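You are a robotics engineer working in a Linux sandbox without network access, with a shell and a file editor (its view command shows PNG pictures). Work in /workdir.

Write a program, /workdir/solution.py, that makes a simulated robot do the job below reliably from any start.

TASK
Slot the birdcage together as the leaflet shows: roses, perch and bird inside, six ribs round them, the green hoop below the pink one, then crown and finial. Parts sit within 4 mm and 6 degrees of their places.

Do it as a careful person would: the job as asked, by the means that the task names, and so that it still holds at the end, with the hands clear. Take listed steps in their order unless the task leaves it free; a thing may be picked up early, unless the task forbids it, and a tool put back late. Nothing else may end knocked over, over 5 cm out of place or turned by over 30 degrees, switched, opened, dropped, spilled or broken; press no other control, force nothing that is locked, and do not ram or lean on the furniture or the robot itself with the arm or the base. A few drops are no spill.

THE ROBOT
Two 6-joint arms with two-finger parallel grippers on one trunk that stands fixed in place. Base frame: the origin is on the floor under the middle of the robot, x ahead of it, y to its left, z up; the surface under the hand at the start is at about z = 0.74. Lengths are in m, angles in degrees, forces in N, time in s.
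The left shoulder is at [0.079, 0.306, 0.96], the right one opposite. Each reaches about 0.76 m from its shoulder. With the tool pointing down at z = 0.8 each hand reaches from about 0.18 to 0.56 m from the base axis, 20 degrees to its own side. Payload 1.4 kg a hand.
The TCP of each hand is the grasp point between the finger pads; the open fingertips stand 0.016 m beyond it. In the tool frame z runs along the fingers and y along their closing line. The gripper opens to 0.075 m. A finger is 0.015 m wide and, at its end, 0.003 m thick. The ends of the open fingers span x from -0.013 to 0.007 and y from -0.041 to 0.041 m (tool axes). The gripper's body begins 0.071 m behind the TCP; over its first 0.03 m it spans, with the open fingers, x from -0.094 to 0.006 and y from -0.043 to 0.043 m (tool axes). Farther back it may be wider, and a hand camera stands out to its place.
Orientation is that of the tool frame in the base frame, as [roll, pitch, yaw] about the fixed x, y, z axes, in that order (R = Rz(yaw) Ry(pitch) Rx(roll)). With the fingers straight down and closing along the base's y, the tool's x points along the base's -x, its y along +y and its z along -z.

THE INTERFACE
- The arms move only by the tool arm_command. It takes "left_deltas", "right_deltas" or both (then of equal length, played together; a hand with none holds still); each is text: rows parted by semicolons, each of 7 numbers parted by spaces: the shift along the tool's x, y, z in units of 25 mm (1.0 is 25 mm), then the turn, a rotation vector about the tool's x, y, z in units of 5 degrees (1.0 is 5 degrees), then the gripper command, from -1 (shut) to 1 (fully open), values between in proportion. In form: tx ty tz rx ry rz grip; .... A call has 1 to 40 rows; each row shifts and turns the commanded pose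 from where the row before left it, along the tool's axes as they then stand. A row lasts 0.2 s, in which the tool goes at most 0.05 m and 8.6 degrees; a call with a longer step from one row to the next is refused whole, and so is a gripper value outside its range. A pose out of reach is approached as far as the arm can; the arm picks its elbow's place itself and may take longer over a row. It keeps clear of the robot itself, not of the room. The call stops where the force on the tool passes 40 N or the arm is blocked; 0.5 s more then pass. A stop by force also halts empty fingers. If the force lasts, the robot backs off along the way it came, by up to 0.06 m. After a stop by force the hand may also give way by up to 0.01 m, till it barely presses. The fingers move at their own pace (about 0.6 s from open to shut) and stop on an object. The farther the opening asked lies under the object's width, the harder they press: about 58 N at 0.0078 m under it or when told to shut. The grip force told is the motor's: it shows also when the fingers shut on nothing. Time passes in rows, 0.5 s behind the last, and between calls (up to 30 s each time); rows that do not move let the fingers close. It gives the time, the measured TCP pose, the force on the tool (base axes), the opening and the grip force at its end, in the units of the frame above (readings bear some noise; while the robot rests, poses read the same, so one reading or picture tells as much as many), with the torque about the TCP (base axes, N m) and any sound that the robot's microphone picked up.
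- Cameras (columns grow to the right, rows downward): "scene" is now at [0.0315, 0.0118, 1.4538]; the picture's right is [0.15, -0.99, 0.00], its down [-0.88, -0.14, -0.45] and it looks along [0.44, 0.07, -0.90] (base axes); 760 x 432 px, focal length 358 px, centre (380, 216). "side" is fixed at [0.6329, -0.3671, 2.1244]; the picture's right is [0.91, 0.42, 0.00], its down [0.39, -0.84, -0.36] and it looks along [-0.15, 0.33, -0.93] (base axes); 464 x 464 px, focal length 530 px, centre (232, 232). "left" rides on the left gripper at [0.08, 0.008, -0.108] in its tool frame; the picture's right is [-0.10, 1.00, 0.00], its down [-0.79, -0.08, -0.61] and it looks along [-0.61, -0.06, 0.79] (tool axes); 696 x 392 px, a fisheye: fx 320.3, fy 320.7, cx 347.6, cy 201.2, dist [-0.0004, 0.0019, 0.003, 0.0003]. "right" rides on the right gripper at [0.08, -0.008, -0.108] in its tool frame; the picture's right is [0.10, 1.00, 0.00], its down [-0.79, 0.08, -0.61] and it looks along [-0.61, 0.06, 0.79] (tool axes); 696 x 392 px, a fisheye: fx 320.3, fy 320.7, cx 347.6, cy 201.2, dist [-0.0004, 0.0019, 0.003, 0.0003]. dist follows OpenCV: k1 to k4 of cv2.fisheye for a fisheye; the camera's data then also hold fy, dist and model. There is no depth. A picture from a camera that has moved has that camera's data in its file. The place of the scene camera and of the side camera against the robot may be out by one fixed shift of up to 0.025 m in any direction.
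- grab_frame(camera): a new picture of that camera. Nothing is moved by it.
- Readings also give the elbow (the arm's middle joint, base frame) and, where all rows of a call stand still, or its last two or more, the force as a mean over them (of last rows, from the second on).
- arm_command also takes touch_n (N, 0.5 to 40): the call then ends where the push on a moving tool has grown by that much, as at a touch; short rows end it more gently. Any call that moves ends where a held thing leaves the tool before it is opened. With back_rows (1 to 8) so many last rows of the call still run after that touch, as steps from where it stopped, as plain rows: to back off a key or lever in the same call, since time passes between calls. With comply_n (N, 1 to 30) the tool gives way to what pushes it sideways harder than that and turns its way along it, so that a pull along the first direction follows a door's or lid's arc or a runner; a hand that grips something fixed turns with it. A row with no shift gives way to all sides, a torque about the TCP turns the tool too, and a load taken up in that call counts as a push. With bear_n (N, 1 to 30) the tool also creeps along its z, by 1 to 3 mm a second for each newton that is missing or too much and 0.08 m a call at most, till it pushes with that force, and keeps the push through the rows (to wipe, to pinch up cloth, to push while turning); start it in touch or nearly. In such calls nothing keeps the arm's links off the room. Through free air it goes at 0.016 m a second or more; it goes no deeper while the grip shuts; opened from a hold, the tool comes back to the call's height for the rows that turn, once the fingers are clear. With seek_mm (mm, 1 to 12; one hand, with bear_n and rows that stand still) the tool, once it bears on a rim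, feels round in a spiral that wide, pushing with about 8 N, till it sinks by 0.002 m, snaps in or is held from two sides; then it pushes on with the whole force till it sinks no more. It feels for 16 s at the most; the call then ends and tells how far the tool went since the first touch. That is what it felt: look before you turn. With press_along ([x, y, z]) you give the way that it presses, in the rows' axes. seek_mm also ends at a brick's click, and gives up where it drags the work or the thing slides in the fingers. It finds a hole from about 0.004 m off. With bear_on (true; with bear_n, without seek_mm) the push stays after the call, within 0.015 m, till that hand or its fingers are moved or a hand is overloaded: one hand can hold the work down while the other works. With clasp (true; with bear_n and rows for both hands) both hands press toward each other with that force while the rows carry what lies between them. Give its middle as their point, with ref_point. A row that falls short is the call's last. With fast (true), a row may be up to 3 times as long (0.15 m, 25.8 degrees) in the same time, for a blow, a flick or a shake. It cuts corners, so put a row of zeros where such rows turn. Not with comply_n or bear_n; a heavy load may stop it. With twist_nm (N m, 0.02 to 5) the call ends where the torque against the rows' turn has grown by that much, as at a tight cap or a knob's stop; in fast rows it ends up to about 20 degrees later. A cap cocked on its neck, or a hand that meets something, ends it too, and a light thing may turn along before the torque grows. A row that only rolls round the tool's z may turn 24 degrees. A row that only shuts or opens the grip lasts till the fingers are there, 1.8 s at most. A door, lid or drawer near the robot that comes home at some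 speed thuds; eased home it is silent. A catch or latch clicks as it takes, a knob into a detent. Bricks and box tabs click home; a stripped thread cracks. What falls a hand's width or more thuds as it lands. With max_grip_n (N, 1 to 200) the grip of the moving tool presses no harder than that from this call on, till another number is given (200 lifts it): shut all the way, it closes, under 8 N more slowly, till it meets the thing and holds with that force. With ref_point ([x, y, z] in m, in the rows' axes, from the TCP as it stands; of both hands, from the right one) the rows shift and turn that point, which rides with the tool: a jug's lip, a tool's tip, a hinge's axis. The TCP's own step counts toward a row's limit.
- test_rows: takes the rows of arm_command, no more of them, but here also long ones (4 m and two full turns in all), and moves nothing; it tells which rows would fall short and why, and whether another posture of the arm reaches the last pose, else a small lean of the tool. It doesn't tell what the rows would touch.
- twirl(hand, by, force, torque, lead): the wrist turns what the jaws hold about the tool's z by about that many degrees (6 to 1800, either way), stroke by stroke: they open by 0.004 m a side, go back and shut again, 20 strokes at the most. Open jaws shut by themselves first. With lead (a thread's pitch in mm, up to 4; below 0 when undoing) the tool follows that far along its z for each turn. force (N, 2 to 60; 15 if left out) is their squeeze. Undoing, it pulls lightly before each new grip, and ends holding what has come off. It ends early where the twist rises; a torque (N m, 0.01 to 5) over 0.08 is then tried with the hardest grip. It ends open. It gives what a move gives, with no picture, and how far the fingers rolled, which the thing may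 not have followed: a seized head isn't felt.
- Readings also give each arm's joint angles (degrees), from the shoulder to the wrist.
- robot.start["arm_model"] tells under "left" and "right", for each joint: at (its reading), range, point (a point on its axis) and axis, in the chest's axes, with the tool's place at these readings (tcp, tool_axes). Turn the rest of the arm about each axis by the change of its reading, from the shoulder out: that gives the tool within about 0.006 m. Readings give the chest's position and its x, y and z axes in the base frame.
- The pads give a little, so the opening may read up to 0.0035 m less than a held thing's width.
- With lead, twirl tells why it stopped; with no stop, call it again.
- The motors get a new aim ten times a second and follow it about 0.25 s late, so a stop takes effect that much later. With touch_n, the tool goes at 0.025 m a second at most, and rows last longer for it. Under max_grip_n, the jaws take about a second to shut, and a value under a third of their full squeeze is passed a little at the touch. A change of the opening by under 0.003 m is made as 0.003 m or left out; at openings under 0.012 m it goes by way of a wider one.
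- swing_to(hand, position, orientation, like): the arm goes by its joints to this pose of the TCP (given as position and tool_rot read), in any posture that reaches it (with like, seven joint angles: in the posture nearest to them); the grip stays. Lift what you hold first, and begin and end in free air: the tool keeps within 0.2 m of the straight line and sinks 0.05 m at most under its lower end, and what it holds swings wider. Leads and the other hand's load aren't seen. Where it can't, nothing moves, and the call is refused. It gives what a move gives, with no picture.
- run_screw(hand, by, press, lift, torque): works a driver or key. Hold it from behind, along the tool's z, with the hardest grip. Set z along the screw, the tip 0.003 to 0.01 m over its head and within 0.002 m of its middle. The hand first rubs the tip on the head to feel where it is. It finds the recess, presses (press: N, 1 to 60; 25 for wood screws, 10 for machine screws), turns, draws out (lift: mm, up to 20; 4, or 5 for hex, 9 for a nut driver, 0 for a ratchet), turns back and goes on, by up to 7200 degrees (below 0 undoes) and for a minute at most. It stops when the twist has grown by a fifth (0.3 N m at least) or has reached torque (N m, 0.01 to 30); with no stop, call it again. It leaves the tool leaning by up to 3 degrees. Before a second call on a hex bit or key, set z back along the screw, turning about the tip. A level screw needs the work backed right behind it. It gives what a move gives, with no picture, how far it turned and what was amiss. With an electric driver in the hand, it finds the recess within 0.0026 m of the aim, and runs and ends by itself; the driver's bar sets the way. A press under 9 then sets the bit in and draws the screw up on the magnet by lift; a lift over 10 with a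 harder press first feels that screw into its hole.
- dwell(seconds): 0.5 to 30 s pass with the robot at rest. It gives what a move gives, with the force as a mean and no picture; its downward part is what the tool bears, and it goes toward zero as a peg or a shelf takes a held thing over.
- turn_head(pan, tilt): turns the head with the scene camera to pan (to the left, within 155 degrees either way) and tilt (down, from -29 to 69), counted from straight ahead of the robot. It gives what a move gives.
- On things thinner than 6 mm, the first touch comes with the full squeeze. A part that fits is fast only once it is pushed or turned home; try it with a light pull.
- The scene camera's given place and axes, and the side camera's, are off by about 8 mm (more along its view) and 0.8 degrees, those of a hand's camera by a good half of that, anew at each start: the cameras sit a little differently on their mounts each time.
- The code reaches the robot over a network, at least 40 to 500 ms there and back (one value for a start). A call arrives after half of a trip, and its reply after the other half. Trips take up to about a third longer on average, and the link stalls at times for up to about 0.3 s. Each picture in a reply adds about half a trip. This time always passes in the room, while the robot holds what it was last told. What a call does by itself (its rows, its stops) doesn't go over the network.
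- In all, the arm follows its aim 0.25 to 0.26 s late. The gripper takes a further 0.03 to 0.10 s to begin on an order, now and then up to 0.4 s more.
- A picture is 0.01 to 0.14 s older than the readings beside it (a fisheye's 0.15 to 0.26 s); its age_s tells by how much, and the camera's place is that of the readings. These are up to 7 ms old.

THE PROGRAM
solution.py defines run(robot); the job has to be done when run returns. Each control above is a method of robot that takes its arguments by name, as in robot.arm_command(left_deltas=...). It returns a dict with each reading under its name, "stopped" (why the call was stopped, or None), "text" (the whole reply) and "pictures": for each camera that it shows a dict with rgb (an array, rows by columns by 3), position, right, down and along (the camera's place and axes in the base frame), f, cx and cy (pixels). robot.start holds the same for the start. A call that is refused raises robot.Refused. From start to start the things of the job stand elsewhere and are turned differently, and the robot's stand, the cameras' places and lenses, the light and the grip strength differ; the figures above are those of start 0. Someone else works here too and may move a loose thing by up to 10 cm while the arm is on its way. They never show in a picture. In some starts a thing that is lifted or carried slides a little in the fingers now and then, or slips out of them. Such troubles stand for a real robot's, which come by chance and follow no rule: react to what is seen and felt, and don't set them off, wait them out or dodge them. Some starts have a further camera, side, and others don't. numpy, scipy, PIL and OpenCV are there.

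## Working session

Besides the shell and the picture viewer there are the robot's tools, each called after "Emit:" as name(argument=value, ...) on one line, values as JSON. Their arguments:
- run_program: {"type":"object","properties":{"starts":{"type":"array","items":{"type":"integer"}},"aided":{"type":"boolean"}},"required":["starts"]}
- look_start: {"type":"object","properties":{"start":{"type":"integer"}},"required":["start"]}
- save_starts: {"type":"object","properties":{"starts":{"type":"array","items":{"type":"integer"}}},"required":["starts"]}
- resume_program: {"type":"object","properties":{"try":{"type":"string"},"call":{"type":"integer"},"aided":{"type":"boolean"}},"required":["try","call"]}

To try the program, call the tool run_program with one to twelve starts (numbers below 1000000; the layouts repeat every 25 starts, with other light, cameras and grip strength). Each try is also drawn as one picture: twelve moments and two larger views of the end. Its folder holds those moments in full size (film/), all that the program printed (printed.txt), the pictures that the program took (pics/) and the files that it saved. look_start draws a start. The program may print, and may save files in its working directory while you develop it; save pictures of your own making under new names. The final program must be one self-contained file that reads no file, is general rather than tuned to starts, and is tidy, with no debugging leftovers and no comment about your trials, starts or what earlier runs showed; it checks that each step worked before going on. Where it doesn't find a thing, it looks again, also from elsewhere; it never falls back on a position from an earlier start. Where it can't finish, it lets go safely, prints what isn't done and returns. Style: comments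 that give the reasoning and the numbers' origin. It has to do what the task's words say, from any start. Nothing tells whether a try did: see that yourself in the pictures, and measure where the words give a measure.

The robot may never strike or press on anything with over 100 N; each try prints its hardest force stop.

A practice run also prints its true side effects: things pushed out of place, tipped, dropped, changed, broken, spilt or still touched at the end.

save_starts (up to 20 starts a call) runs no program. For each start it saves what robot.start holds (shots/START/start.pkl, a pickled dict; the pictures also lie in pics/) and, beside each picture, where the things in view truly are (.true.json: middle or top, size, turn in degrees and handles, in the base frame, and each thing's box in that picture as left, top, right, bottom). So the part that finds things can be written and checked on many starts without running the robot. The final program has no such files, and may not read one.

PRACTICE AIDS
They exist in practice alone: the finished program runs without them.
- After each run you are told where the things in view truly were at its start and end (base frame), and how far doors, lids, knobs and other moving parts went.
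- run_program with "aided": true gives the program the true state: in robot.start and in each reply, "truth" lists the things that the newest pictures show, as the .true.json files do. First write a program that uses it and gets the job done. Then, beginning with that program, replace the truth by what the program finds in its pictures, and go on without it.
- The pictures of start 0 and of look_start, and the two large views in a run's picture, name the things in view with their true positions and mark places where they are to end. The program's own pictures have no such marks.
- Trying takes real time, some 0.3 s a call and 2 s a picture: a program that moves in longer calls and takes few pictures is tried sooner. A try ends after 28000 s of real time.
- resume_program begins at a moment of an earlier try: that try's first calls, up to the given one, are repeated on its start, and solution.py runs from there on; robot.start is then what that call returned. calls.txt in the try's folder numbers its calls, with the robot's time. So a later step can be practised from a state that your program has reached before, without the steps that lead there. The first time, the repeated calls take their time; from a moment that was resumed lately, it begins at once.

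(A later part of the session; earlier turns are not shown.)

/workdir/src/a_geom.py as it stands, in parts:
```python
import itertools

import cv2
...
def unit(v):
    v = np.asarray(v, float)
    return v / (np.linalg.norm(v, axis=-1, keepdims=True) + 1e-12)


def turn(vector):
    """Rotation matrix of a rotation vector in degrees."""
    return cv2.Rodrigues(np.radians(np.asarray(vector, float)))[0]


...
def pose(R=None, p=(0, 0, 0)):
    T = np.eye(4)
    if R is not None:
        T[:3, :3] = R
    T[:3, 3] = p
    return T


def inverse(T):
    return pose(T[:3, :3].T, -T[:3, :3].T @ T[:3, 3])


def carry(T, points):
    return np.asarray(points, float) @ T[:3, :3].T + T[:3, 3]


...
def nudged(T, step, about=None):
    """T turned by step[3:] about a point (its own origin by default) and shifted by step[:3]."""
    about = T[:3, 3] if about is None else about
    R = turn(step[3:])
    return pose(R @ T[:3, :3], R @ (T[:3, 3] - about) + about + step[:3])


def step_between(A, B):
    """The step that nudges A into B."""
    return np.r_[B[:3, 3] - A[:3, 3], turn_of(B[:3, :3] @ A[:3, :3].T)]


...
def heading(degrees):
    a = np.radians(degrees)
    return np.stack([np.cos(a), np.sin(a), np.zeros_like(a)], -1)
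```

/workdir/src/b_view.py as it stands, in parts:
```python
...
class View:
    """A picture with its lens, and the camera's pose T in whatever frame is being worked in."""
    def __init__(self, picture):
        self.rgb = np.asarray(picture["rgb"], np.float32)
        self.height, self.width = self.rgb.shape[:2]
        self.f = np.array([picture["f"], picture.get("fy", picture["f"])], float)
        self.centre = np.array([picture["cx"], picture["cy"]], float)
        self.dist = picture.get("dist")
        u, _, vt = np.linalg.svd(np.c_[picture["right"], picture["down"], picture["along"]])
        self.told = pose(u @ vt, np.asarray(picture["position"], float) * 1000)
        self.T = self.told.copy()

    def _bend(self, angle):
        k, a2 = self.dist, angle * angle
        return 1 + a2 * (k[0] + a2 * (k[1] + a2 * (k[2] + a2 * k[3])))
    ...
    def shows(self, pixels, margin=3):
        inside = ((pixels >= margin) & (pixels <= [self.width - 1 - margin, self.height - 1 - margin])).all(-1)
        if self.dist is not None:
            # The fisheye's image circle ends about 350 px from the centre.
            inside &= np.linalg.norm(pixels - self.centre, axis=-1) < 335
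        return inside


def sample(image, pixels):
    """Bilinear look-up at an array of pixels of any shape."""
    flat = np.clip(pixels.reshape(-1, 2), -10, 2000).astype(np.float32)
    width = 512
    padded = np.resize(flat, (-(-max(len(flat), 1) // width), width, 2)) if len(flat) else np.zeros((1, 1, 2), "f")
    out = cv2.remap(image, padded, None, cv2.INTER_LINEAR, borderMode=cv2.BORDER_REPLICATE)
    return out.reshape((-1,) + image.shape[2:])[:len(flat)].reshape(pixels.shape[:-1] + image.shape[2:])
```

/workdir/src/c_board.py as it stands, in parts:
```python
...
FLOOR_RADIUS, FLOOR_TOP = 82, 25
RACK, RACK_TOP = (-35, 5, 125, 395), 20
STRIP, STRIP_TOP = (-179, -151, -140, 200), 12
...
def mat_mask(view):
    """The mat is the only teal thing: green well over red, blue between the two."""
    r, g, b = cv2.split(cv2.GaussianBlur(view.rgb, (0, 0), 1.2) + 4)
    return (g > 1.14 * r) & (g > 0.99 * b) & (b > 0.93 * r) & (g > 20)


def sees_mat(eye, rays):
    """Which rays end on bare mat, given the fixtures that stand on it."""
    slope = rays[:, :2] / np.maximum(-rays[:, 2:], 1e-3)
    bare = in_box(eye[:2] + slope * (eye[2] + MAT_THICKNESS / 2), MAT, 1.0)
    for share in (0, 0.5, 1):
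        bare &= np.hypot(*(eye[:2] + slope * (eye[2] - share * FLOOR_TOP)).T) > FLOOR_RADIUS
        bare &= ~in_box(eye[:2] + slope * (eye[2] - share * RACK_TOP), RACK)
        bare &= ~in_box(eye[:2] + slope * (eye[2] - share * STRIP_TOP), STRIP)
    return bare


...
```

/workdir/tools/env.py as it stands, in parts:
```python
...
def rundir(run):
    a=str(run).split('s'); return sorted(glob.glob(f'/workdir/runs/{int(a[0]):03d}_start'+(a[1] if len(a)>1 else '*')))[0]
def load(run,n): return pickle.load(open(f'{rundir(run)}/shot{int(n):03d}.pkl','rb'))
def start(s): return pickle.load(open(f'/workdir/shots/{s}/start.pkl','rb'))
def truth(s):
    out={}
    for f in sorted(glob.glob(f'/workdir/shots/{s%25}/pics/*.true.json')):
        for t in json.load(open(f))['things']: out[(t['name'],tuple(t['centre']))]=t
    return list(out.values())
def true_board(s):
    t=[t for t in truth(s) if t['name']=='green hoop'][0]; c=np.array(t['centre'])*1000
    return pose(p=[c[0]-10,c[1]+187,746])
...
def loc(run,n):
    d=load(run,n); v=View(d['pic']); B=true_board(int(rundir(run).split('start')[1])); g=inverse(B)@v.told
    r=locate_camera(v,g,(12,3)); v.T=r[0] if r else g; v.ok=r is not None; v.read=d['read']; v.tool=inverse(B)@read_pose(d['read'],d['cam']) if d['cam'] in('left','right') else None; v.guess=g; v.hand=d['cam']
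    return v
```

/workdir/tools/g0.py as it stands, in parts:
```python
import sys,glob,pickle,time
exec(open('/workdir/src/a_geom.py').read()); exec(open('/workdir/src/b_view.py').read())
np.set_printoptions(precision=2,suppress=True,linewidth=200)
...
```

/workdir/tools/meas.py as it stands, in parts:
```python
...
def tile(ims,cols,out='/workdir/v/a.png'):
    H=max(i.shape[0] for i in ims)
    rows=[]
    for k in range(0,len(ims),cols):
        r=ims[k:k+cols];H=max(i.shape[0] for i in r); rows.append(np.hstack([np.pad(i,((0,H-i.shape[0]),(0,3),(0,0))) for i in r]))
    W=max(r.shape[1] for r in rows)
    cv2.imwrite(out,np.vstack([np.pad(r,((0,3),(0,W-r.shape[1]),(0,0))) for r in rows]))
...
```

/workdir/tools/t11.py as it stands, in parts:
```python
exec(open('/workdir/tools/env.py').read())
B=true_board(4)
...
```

```bash
cd /workdir && cat > src/e_shapes.py <<'EOF'
# ----------------------------------------------------------------------------------------------
# Shapes. Everything is a union of convex pieces, which serves for outlines, for what hides what, and
# for clearance. Sizes come from close pictures taken against the mat's grid. A part's origin is the
# point where it sits when it is in its place, z up.
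# ----------------------------------------------------------------------------------------------

# Colours after white balance, as log(red/green), log(blue/green), their spreads, and a range of log brightness.
COLOURS = {
    "white": (0.00, 0.03, 0.10, 0.10, -1.2, 0.6),
    "dark": (0.00, 0.00, 0.15, 0.15, -3.0, -1.0),
    "gold": (0.22, -0.70, 0.16, 0.25, -1.6, 0.4),
    "wood": (0.15, -0.22, 0.14, 0.16, -1.6, 0.4),
    "orange": (0.35, -0.60, 0.20, 0.30, -1.5, 0.3),
    "blue": (-0.45, 0.30, 0.22, 0.14, -1.6, 0.3),
    "rose": (0.48, 0.25, 0.22, 0.14, -2.2, 0.3),
    "stem": (-0.10, -0.35, 0.18, 0.20, -2.8, -0.9),
    "pink": (0.33, 0.07, 0.13, 0.07, -1.1, 0.4),
    "green": (-0.22, -0.24, 0.10, 0.10, -1.0, 0.4),
}
COLOUR_NAMES = list(COLOURS)
COLOUR_TABLE = np.array(list(COLOURS.values()), np.float32)


class Solid:
    """pieces: (corner points, colour). rough(points) tells by how many mm the real outline may stray."""

    def __init__(self, pieces, rough=None):
        hulls = [ConvexHull(corners) for corners, _ in pieces]
        self.corners = [h.points[h.vertices] for h in hulls]
        self.planes = [np.unique(h.equations.round(5), axis=0) for h in hulls]
        self.colours = np.array([COLOUR_NAMES.index(colour) for _, colour in pieces])
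        self.middles = np.array([(c.min(0) + c.max(0)) / 2 for c in self.corners])
        self.radii = np.array([np.linalg.norm(c - m, axis=1).max() for c, m in zip(self.corners, self.middles)])
        self.all_corners = np.vstack(self.corners)
        self.middle = (self.all_corners.min(0) + self.all_corners.max(0)) / 2
        self.radius = np.linalg.norm(self.all_corners - self.middle, axis=1).max()
        self.rough = rough or (lambda points: np.zeros(len(points)))
        self._triangles = np.vstack([h.points[h.simplices] for h in hulls])
        self._skins = {}

    def skin(self, spacing=2.5):
        """Points on the surface, about one to a cube of that size."""
        if spacing not in self._skins:
            sides = self._triangles[:, 1:] - self._triangles[:, :1]
            area = np.linalg.norm(np.cross(sides[:, 0], sides[:, 1]), axis=1) / 2
            dice = np.random.default_rng(0)
            which = dice.choice(len(area), int(6 * area.sum() / spacing ** 2), p=area / area.sum())
            points = np.einsum("nk,nkj->nj", dice.dirichlet((1, 1, 1), len(which)), self._triangles[which])
            self._skins[spacing] = points[np.unique(np.round(points / spacing), axis=0, return_index=True)[1]]
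        return self._skins[spacing]

    def cast(self, T, eye, rays):
        """How far each ray goes till it meets the solid at pose T, and the colour that it meets (-1: none)."""
        eye, rays = (eye - T[:3, 3]) @ T[:3, :3], rays @ T[:3, :3]
        distance, colour = np.full(len(rays), np.inf), np.full(len(rays), -1)
        offsets = self.middles - eye
        along = rays @ offsets.T
        near = (np.sum(offsets ** 2, 1) - along ** 2 < self.radii ** 2) & (along > -self.radii)
        for k in np.nonzero(near.any(0))[0]:
            those, planes = np.nonzero(near[:, k])[0], self.planes[k]
            slope = rays[those] @ planes[:, :3].T
            at = -(planes[:, :3] @ eye + planes[:, 3]) / np.where(slope == 0, 1e-12, slope)
            enters, leaves = np.where(slope < 0, at, 0).max(1), np.where(slope >= 0, at, np.inf).min(1)
            hit = (enters < leaves) & (enters < distance[those])
            distance[those[hit]], colour[those[hit]] = enters[hit], self.colours[k]
        return distance, colour


def lathe(profile, sides=20):
    """Corners of a body of revolution; profile is (z, radius) pairs. The polygon has the circle's mean radius."""
    ring = heading(np.arange(sides) * 360 / sides) * (1 + (np.pi / sides) ** 2 / 3)
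    return np.vstack([ring * r + Z * z for z, r in profile])


def block(x, y, z):
    return np.array(list(itertools.product(x, y, z)), float)


def egg(centre, radii, pitch=0.0):
    ball = lathe([(np.sin(a), np.cos(a)) for a in np.radians(np.arange(-80, 81, 20))], 16) * 1.01
    return ball * radii @ turn(-Y * pitch).T + centre


def peg(radius, length, colour="wood"):
    return lathe([(-length, 0.5 * radius), (0.25 * radius - length, 0.85 * radius),
                  (0.6 * radius - length, radius), (0.5, radius)], 12), colour


def make_rose():
    return Solid([peg(2.25, 8, "stem"), (lathe([(0, 4.5), (2, 6), (6, 6.3)]), "stem"),
                  (lathe([(5.5, 6.5), (9, 10), (16, 13), (21, 11.5), (24, 7)]), "rose")],
                 rough=lambda p: np.interp(p[:, 2], [6, 12], [0, 1.5]))


def make_perch():
    return Solid([peg(3.5, 10), (lathe([(0, 9), (3.5, 9), (6.5, 6)]), "gold"),
                  (lathe([(6, 6), (18, 6.8), (37, 5.8)]), "gold"), (lathe([(37, 5.8), (42, 8), (51, 8)]), "gold")])


def make_bird():
    tail = np.vstack([block([-13], [-4.5, 4.5], [11, 13.5]), block([-26], [-6, 6], [17, 19.5])])
    beak = lathe([(0, 2.2), (6.5, 0.3)], 8) @ turn(Y * 90).T + [19.5, 0, 26]
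    return Solid([peg(2.5, 8), (lathe([(0, 6), (5, 5)]), "gold"), (egg([1, 0, 14], [17, 10, 11], 20), "blue"),
                  (egg([13.5, 0, 26.7], [7.2, 7.2, 7.2]), "blue"), (beak, "orange"), (tail, "blue"),
                  (egg([-2, 8.8, 15], [13, 2.2, 6], 10), "blue"), (egg([-2, -8.8, 15], [13, 2.2, 6], 10), "blue")])


def make_finial():
    return Solid([peg(2.5, 8), (lathe([(0, 6.5), (2, 6.5), (5, 3.5)]), "white"),
                  (lathe([(5, 3.5), (8, 6), (12, 7.7), (15, 8), (19, 7.4), (24, 5.2), (28, 2.5)]), "white"),
                  (lathe([(28, 2.5), (29.5, 3.6), (32, 0.6)], 12), "white")])


def make_crown():
    return Solid([(lathe([(0, 27.5), (11, 27.5), (15, 25), (18.5, 18), (20.5, 9), (21, 3)], 36), "gold")])


# A rib, as rungs from its outer to its inner edge: (distance from the cage's axis, height over the floor).
RIB_RUNGS = np.array([
    [66, -18, 50, -18], [66, 0, 50, 0], [72, 0, 44.2, 0], [72, 2.5, 44.2, 2.5], [72, 7, 52.7, 7], [72, 25, 54.7, 25],
    [72, 35, 55, 35], [66, 35, 55, 35], [66, 42, 55.2, 42], [66, 70, 52.7, 70], [66, 87, 51.3, 87],
    [60, 87, 51.3, 87], [60, 105, 50.7, 105], [57.7, 119, 48.7, 117], [51.5, 131, 43.7, 127],
    [42, 142, 33.7, 137], [30.7, 149.5, 21.7, 143], [30.7, 155, 11, 144.5], [20.2, 155, 11, 155],
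    [20.2, 161, 11, 161], [17.7, 164.7, 11, 165]])
SLOT_RADIUS, RIB_THICKNESS = 58, 4


def make_rib():
    """The origin is the middle of the tab at the shoulder; x points out of the cage."""
    pieces = []
    for low, high in zip(RIB_RUNGS, RIB_RUNGS[1:]):
        if (low[1::2] != high[1::2]).any():
            quad = np.r_[low, high].reshape(4, 2)
            pieces.append(([(r - SLOT_RADIUS, side * RIB_THICKNESS / 2, z) for r, z in quad for side in (-1, 1)], "white"))
    return Solid(pieces)


def make_hoop(inner, colour):
    """A flat ring 6 mm thick with a scalloped rim and two tabs along x."""
    pieces = [([heading(a + b) * r + Z * z for b in (-5, 5) for r in (inner + 0.15, inner + 10.5) for z in (0, 6)], colour)
              for a in range(0, 360, 10)]
    pieces += [(block([side * (inner + 8), side * (inner + 35.5)], [-8.5, 8.5], [0, 6]), colour) for side in (-1, 1)]
    return Solid(pieces, rough=lambda p: 1.0 * (np.abs(np.hypot(p[:, 0], p[:, 1]) - inner - 10.5) < 2))


GREEN_INNER, PINK_INNER = 66.5, 60.5
SOLIDS = {"rose": make_rose(), "perch": make_perch(), "bird": make_bird(), "rib": make_rib(),
          "green hoop": make_hoop(GREEN_INNER, "green"), "pink hoop": make_hoop(PINK_INNER, "pink"),
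          "crown": make_crown(), "finial": make_finial()}

HOOP_RESTS = {"green hoop": -187, "pink hoop": -366}      # y of the two pairs of rails that the hoops lie on
FIXTURES = Solid([(lathe([(0, FLOOR_RADIUS), (FLOOR_TOP, FLOOR_RADIUS)], 48), "white"),
                  (block(RACK[:2], RACK[2:], [0, RACK_TOP]), "wood"), (block(STRIP[:2], STRIP[2:], [0, STRIP_TOP]), "wood")]
                 + [(block([-60, 80], [y + side * 30, y + side * 38], [0, 8]), "wood")
                    for y in HOOP_RESTS.values() for side in (-1, 1)])

# A finger in the tool's frame, from its tip back: z, x of its back edge, thickness. Its front edge is at x = 6.
FINGER = np.array([[16, -5.4, 2.4], [8, -12.6, 3.85], [0, -19.2, 5.3], [-10, -26, 7], [-20, -37, 10.9],
                   [-33, -54, 16.3], [-48, -95, 22.6], [-66, -95, 28]])
FINGER_FRONT, WIDEST = 6, 75


@functools.lru_cache(64)
def gripper_solid(opening):
    pieces = [(block([-90, 5], [-48, 48], [-88, -62]), "dark"),
              (lathe([(-200, 29), (-88, 29)], 10) - X * 44, "dark")]
    for side in (-1, 1):
        for rows in (FINGER[:4], FINGER[3:6], FINGER[5:]):
            pieces.append(([(x, side * (opening / 2 + y), z) for z, back, thick in rows
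                            for x in (FINGER_FRONT, back) for y in (0, thick)], "dark"))
    return Solid(pieces)
EOF
cat > src/f_fit.py <<'EOF'
# ----------------------------------------------------------------------------------------------
# Fitting a shape's outline to the edges in one or more pictures
# ----------------------------------------------------------------------------------------------

def likeness(rgb, colour):
    """From 0 to 1: how well white-balanced colours go with an entry (or array of entries) of COLOURS."""
    log, entry = np.log(np.maximum(rgb, 0) + 0.04), COLOUR_TABLE[colour]
    light = np.log(np.maximum(rgb.mean(-1), 0) + 0.04)
    off = (((log[..., 0] - log[..., 1] - entry[..., 0]) / entry[..., 2]) ** 2
           + ((log[..., 2] - log[..., 1] - entry[..., 1]) / entry[..., 3]) ** 2
           + ((light - np.clip(light, entry[..., 4], entry[..., 5])) / 0.2) ** 2)
    return np.exp(-0.5 * np.maximum(off - 1, 0))


def unhidden(view, points, screens, slack=1.0):
    """Which points the camera sees past the given (solid, pose) pairs."""
    eye = view.T[:3, 3]
    rays, distance = unit(points - eye), np.linalg.norm(points - eye, axis=1)
    free = view.shows(view.pixels(points))
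    for solid, T in screens:
        free[free] = solid.cast(T, eye, rays[free])[0] > distance[free] - slack
    return free


def outline(solid, T, view, screens=(), pitch=2.0):
    """Visible outline points about pitch pixels apart: place, outward direction, colour inside, roughness."""
    eye = view.T[:3, 3]
    local_eye = (eye - T[:3, 3]) @ T[:3, :3]
    points, outward, colours = [], [], []
    for corners, middle, colour in zip(solid.corners, solid.middles, solid.colours):
        sight, offsets = unit(middle - local_eye), corners - local_eye
        right = unit(np.array([sight[1] - 0.3 * sight[2], 0.5 * sight[2] - sight[0], 0.3 * sight[0] - 0.5 * sight[1]]))
        flat = offsets @ np.array([right, np.cross(sight, right)]).T / np.maximum(offsets @ sight, 1)[:, None] * view.f[0]
        loop = cv2.convexHull(flat.astype(np.float32), returnPoints=False)[:, 0]
        loop = np.r_[loop, loop[0]]
        way = np.r_[0, np.cumsum(np.linalg.norm(np.diff(flat[loop], axis=0), axis=1) + 1e-9)]
        stops = np.arange(min(pitch, way[-1]) / 2, way[-1], pitch)
        k = np.searchsorted(way, stops) - 1
        edges = corners[loop[k + 1]] - corners[loop[k]]
        found = corners[loop[k]] + edges * ((stops - way[k]) / (way[k + 1] - way[k]))[:, None]
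        points.append(found)
        outward.append(np.cross(edges, found - local_eye))
        colours.append(np.full(len(found), colour))
    local, colours = np.vstack(points), np.concatenate(colours)
    points, outward = carry(T, local), unit(np.vstack(outward)) @ T[:3, :3].T
    distance = np.linalg.norm(points - eye, axis=1)
    pixel = (distance / view.f[0])[:, None] * outward
    keep = solid.cast(T, eye, unit(points + 1.0 * pixel - eye))[1] != colours
    reach, inside = solid.cast(T, eye, unit(points[keep] - 1.0 * pixel[keep] - eye))
    keep[keep] = (inside == colours[keep]) & (reach > distance[keep] - 0.6 * solid.radius - 3)
    for side in (-2, 2):
        keep[keep] = unhidden(view, points[keep] + side * pixel[keep], screens)
    return points[keep], outward[keep], colours[keep], solid.rough(local[keep])


def edge_candidates(view, pixels, normals, colours, reach):
    """The four likeliest edges on each search line: offsets (px) and weights from 0 to 1."""
    step = 0.5
    offsets = np.arange(-reach - 3, reach + 3.01, step)
    line = sample(view.balanced, pixels[:, None] + offsets[:, None] * normals[:, None])
    inside, outside = (line[:, :-8] + line[:, 1:-7]) / 2, (line[:, 8:] + line[:, 7:-1]) / 2
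    change, tint = line[:, 6:-2] + line[:, 5:-3] - line[:, 3:-5] - line[:, 2:-6], unit(inside + outside + 0.05)
    size = np.sqrt(np.sum(change ** 2, -1) + 3 * np.sum(np.cross(change, tint) ** 2, -1))
    # Thin lines and shadows leave the tint alike on both sides, so tint counts more than brightness.
    jump = outside - inside
    contrast = np.sqrt(np.sum(jump ** 2, -1) + 12 * np.sum(np.cross(jump, tint) ** 2, -1))
    contrast /= np.linalg.norm(inside + outside, axis=-1) / 2 + 0.15
    weight = (contrast ** 2 / (contrast ** 2 + 0.2 ** 2) * (0.15 + 0.85 * likeness(inside, colours[:, None]))
              * (1 - 0.5 * likeness(outside, colours[:, None])))
    before, here, after = size[:, :-2], size[:, 1:-1], size[:, 2:]
    weight = weight[:, 1:-1] * ((here > before) & (here >= after))
    places = offsets[5:-5] + step * np.clip((before - after) / np.minimum(2 * (before + after - 2 * here), -1e-9), -1, 1)
    best = np.argsort(-weight, 1)[:, :4]
    return np.take_along_axis(places, best, 1), np.take_along_axis(weight, best, 1)


Fit = collections.namedtuple("Fit", "T covariance support count")


def fit_edges(outlines, guess, covariance, rounds=4, tries=1500):
    """The pose near guess whose outlines lie best on edges. outlines(T) gives (view, outline) pairs.

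    covariance is the guess's, for a step about its origin. support is the share of the outline that found its edge."""
    dice, prior = np.random.default_rng(1), np.linalg.inv(covariance)
    T, spread = guess, covariance
    for round_ in range(rounds):
        J, places, weights, blur = [], [], [], []
        for view, (points, outward, colours, rough) in outlines(T):
            if len(points):
                pixels = view.pixels(points)
                normals = view.pixels(points + 0.1 * outward) - pixels
                scale = np.linalg.norm(normals, axis=1) * 10
                J.append(np.c_[outward, np.radians(np.cross(points - T[:3, 3], outward))] * scale[:, None])
                reach = int(np.clip(2.5 * np.sqrt(np.sum(J[-1] @ spread * J[-1], 1).max()) + 3, 4, 24))
                found = edge_candidates(view, pixels, unit(normals), colours, reach)
                places.append(found[0]), weights.append(found[1]), blur.append(rough * scale)
        if sum(map(len, J)) < 12:
            return Fit(guess, covariance, 0.0, 0)
        J, places, weights, blur = np.vstack(J), np.vstack(places), np.vstack(weights), np.concatenate(blur)
        home, x = step_between(T, guess), np.zeros(6)
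        # Neighbouring points err together: about ten of them count as one measurement.
        worth = 0.1
        if round_ < rounds - 2:
            some = slice(None, None, len(J) // 150 + 1)
            cloud = spread
            for width in (2.5, 1.8, 1.3):
                steps = np.vstack([x, x + dice.standard_normal((tries, 6)) @ np.linalg.cholesky(cloud).T])
                miss = ((steps @ J[some].T)[..., None] - places[some]).astype(np.float32)
                score = (weights[some] * np.exp(-0.5 * miss ** 2 / (width ** 2 + blur[some, None] ** 2))).max(2).mean(1)
                score = 3 * worth * len(J) * score - 0.5 * np.sum((steps - home) @ prior * (steps - home), 1)
                top = steps[np.argsort(-score)[:25]]
                x, cloud = top[0], (top - top[0]).T @ (top - top[0]) / len(top) + 0.003 * spread
        for width in (1.5, 1.5, 1.0, 1.0, 0.8, 0.8):
            variance = (width ** 2 + blur ** 2)[:, None]
            miss = places - (J @ x)[:, None]
            match = weights * np.exp(-0.5 * miss ** 2 / variance)
            share = worth * match / (match.sum(1, keepdims=True) + 0.12) / (0.4 ** 2 + blur[:, None] ** 2)
            H = (J.T * share.sum(1)) @ J + prior
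            x = x + np.linalg.solve(H, J.T @ (share * miss).sum(1) + prior @ (home - x))
        T, spread = nudged(T, x), 0.12 * spread + 4 * np.linalg.inv(H)
    support = np.minimum(1.6 * (weights * np.exp(-0.5 * miss ** 2 / (1.2 ** 2 + blur[:, None] ** 2))).max(1), 1)
    return Fit(T, np.linalg.inv(H), support.mean(), len(J))


def fit_solid(solid, guess, covariance, views, screens=(), **options):
    """Each view brings its own fingers as screens; further screens are whatever else may stand in the way."""
    pitch = 2.0 if solid.radius < 50 else 3.5
    return fit_edges(lambda T: [(v, outline(solid, T, v, [*v.screens, *screens], pitch)) for v in views],
                     guess, covariance, **options)


def spread_of(mm, degrees, R=np.eye(3)):
    """A covariance from spreads along and about the axes of R."""
    both = np.kron(np.eye(2), R)
    return both @ np.diag(np.r_[np.broadcast_to(mm, 3), np.broadcast_to(degrees, 3)] ** 2.0) @ both.T


# Where the hand cameras are meant to sit, as the start's data give it. Each is really some mm off.
MOUNT = {"left": pose(turn([-28.47, -31.37, 91.74]), [79.9, 7.7, -107.6]),
         "right": pose(turn([-30.55, -27.71, 81.08]), [79.9, -7.7, -107.6])}


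def find_mount(hand, views):
    """The camera's true place on the gripper, from the outline of the open fingers in its own pictures."""
    def finger_edges(view, T):
        z, low = np.arange(15, -48, -1.0), np.arange(15, -20, -0.7)
        thick, back = np.interp(-z, -FINGER[:, 0], FINGER[:, 2]), np.interp(low, [-20, -10, 0, 8, 16],
                                                                            [-31.8, -25.6, -19.2, -12.6, -5.4])
        points, outward = [], []
        for side in (-1, 1):
            for curve, out in ((np.c_[0 * z + FINGER_FRONT, side * (view.opening / 2 + thick), z], side * Y),
                               (np.c_[back, 0 * low + side * view.opening / 2, low], -side * Y)):
                curve = carry(T, curve)
                across = unit(np.cross(np.gradient(curve, axis=0), curve - view.T[:3, 3]))
                points.append(curve), outward.append(across * np.sign(across @ out)[:, None])
        points = np.vstack(points)
        return points, np.vstack(outward), np.full(len(points), COLOUR_NAMES.index("dark")), np.zeros(len(points))

    views = [copy.copy(view) for view in views]
    for view in views:
        view.T = MOUNT[hand]
    arm = np.eye(6)
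    arm[:3, 3:] = np.radians(np.cross(np.eye(3), -MOUNT[hand][:3, 3])).T     # it turns about the camera
    fit = fit_edges(lambda T: [(v, finger_edges(v, T)) for v in views], np.eye(4), arm @ spread_of(4.5, 0.3) @ arm.T, 5)
    return inverse(fit.T) @ MOUNT[hand], fit.support
EOF
python - <<'EOF'
import re
p='/workdir/src/a_geom.py'; s=open(p).read(); s=s.replace("import itertools\n","import collections\nimport copy\nimport functools\nimport itertools\n"); open(p,'w').write(s)
p='/workdir/src/b_view.py'; s=open(p).read()
s=s.replace("        self.T = self.told.copy()\n","""        self.T = self.told.copy()
        self.screens = []                 # the hand's own fingers, as (solid, pose)
        self.balanced = None              # rgb scaled so that the cage's floor would be (1, 1, 1)
""")
open(p,'w').write(s)
p='/workdir/src/c_board.py'; s=open(p).read()
s=s.replace('''def sees_mat(eye''','''def white_of(view):
    """The colour that the cage's floor has in this light, from the mat's, or None with too little mat in view."""
    mat = mat_mask(view)
    return np.median(view.rgb[mat], 0) * np.float32([2.95, 1.95, 2.17]) if mat.sum() > 5000 else None


def sees_mat(eye''')
open(p,'w').write(s)
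p='/workdir/tools/env.py'; s=open(p).read()
s=s.replace("    return v\n","""    v.opening=d['read'][d['cam']+'_grip_width']*1000 if d['cam'] in HANDS else 0; balance(v)
    return v
def balance(v):
    w=white_of(v); v.balanced=v.rgb/(w if w is not None else np.float32([180,180,180])); return v
def overlay(v,items,centre,half=34,S=300,screens=(),gamma=.75,dots=True):
    c=v.pixels(centre); h=half*v.f[0]/np.linalg.norm(centre-v.T[:3,3]); k=2*h/S; sg=-1 if v.dist is not None else 1
    im=cv2.warpAffine(v.rgb[:,:,::-1].copy(),np.array([[sg*k,0,c[0]-sg*h],[0,sg*k,c[1]-sg*h]]),(S,S),flags=cv2.INTER_CUBIC|cv2.WARP_INVERSE_MAP)
    im=np.uint8(255*np.clip(im/255,0,1)**gamma).copy()
    for j,(solid,T) in enumerate(items):
        for p in (v.pixels(outline(solid,T,v,[*v.screens,*screens],2.5)[0])-c)*sg/k+S/2: cv2.circle(im,tuple(np.int32(p*16)),12,((0,0,255),(0,255,255),(255,255,0))[j%3],-1,cv2.LINE_AA,4)
    return im
""")
open(p,'w').write(s)
EOF
cat > tools/t12.py <<'EOF'
exec(open('/workdir/tools/env.py').read())
_,mounts=pickle.load(open('v/fing.pkl','rb')); E=[]
t=time.time()
for s in range(25):
    d=start(s)
    for h in HANDS:
        v=balance(View(d['pictures'][h])); v.opening=d[h+'_grip_width']*1000
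        M,sup=find_mount(h,[v]); e=step_between(MOUNT[h],M)-mounts[s,h]; E.append(e)
        if np.abs(e[:3]).max()>1 or sup<.6: print(s,h,e,sup)
print(np.mean(E,0),np.std(E,0),time.time()-t)
ims=[]
for run,ns,name,T in(('7s4',(1,2),'finial',8),('7s4',(3,),'rose',8),('7s4',(4,5,6),'bird',0),('7s4',(7,),'crown',0),('7s4',(8,9,10,11),'rib',0)):
    vs=[loc(run,n) for n in ns]; s=int(rundir(run).split('start')[1]); B=true_board(s)
    ts=[t for t in truth(s) if name in t['name']]; P=np.array([carry(inverse(B),np.array(t['centre'])*1000) for t in ts]); k=np.linalg.norm(vs[0].pixels(P)-vs[0].centre,axis=1).argmin()
    so=SOLIDS[name]; R=turn(Z*{'bird':-70,'rib':180}.get(name,0)); G=pose(R,P[k]-R@so.middle)
    if name=='rib': G=pose(R,[-14.3,145,20])
    t=time.time(); f=fit_solid(so,G,spread_of(3,5 if name!='rib' else 1),vs); print(name,ts[k]['tilt'],step_between(G,f.T),f.T[:3,3],np.sqrt(np.diag(f.covariance)),round(f.support,2),f.count,round(time.time()-t,2))
    for v in vs: ims.append(overlay(v,[(so,f.T)],carry(f.T,so.middle),so.radius*1.15,380))
tile(ims,4)
EOF
python tools/t12.py
```

```text
22 left [-0.09  0.42  1.28  0.18 -0.14  0.06] 0.9550361898532229
[-0.11 -0.09 -0.03 -0.06  0.    0.02] [0.3  0.25 0.54 0.14 0.13 0.09] 21.229583263397217
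finial 0 [-0.56  0.29  0.71  0.29  1.43  1.84] [-144.56 -307.71    8.71] [0.37 0.14 0.29 0.47 0.87 4.04] 0.87 163 0.35
rose 0 [ 0.71  2.7   2.6  -3.84  6.05  0.15] [-228.29 -125.3     4.6 ] [1.71 1.28 1.54 1.81 1.95 4.85] 0.64 98 0.21
bird 0 [ 0.99 -0.18 -0.25 -0.49 -1.58 -0.03] [-164.01  -60.18   11.81] [0.19 0.14 0.08 0.33 0.56 0.32] 0.82 447 0.62
crown 0 [ 1.04  0.19 -0.11 -0.26 -1.62 -2.59] [-208.96   62.19   -0.61] [0.31 0.82 0.38 0.54 0.55 3.33] 0.83 126 0.25
rib 0 [ 0.04 -0.11  0.12 -0.22  0.03 -0.29] [-14.26 144.89  20.12] [0.13 0.31 0.15 0.24 0.09 0.62] 0.4 687 0.79
```

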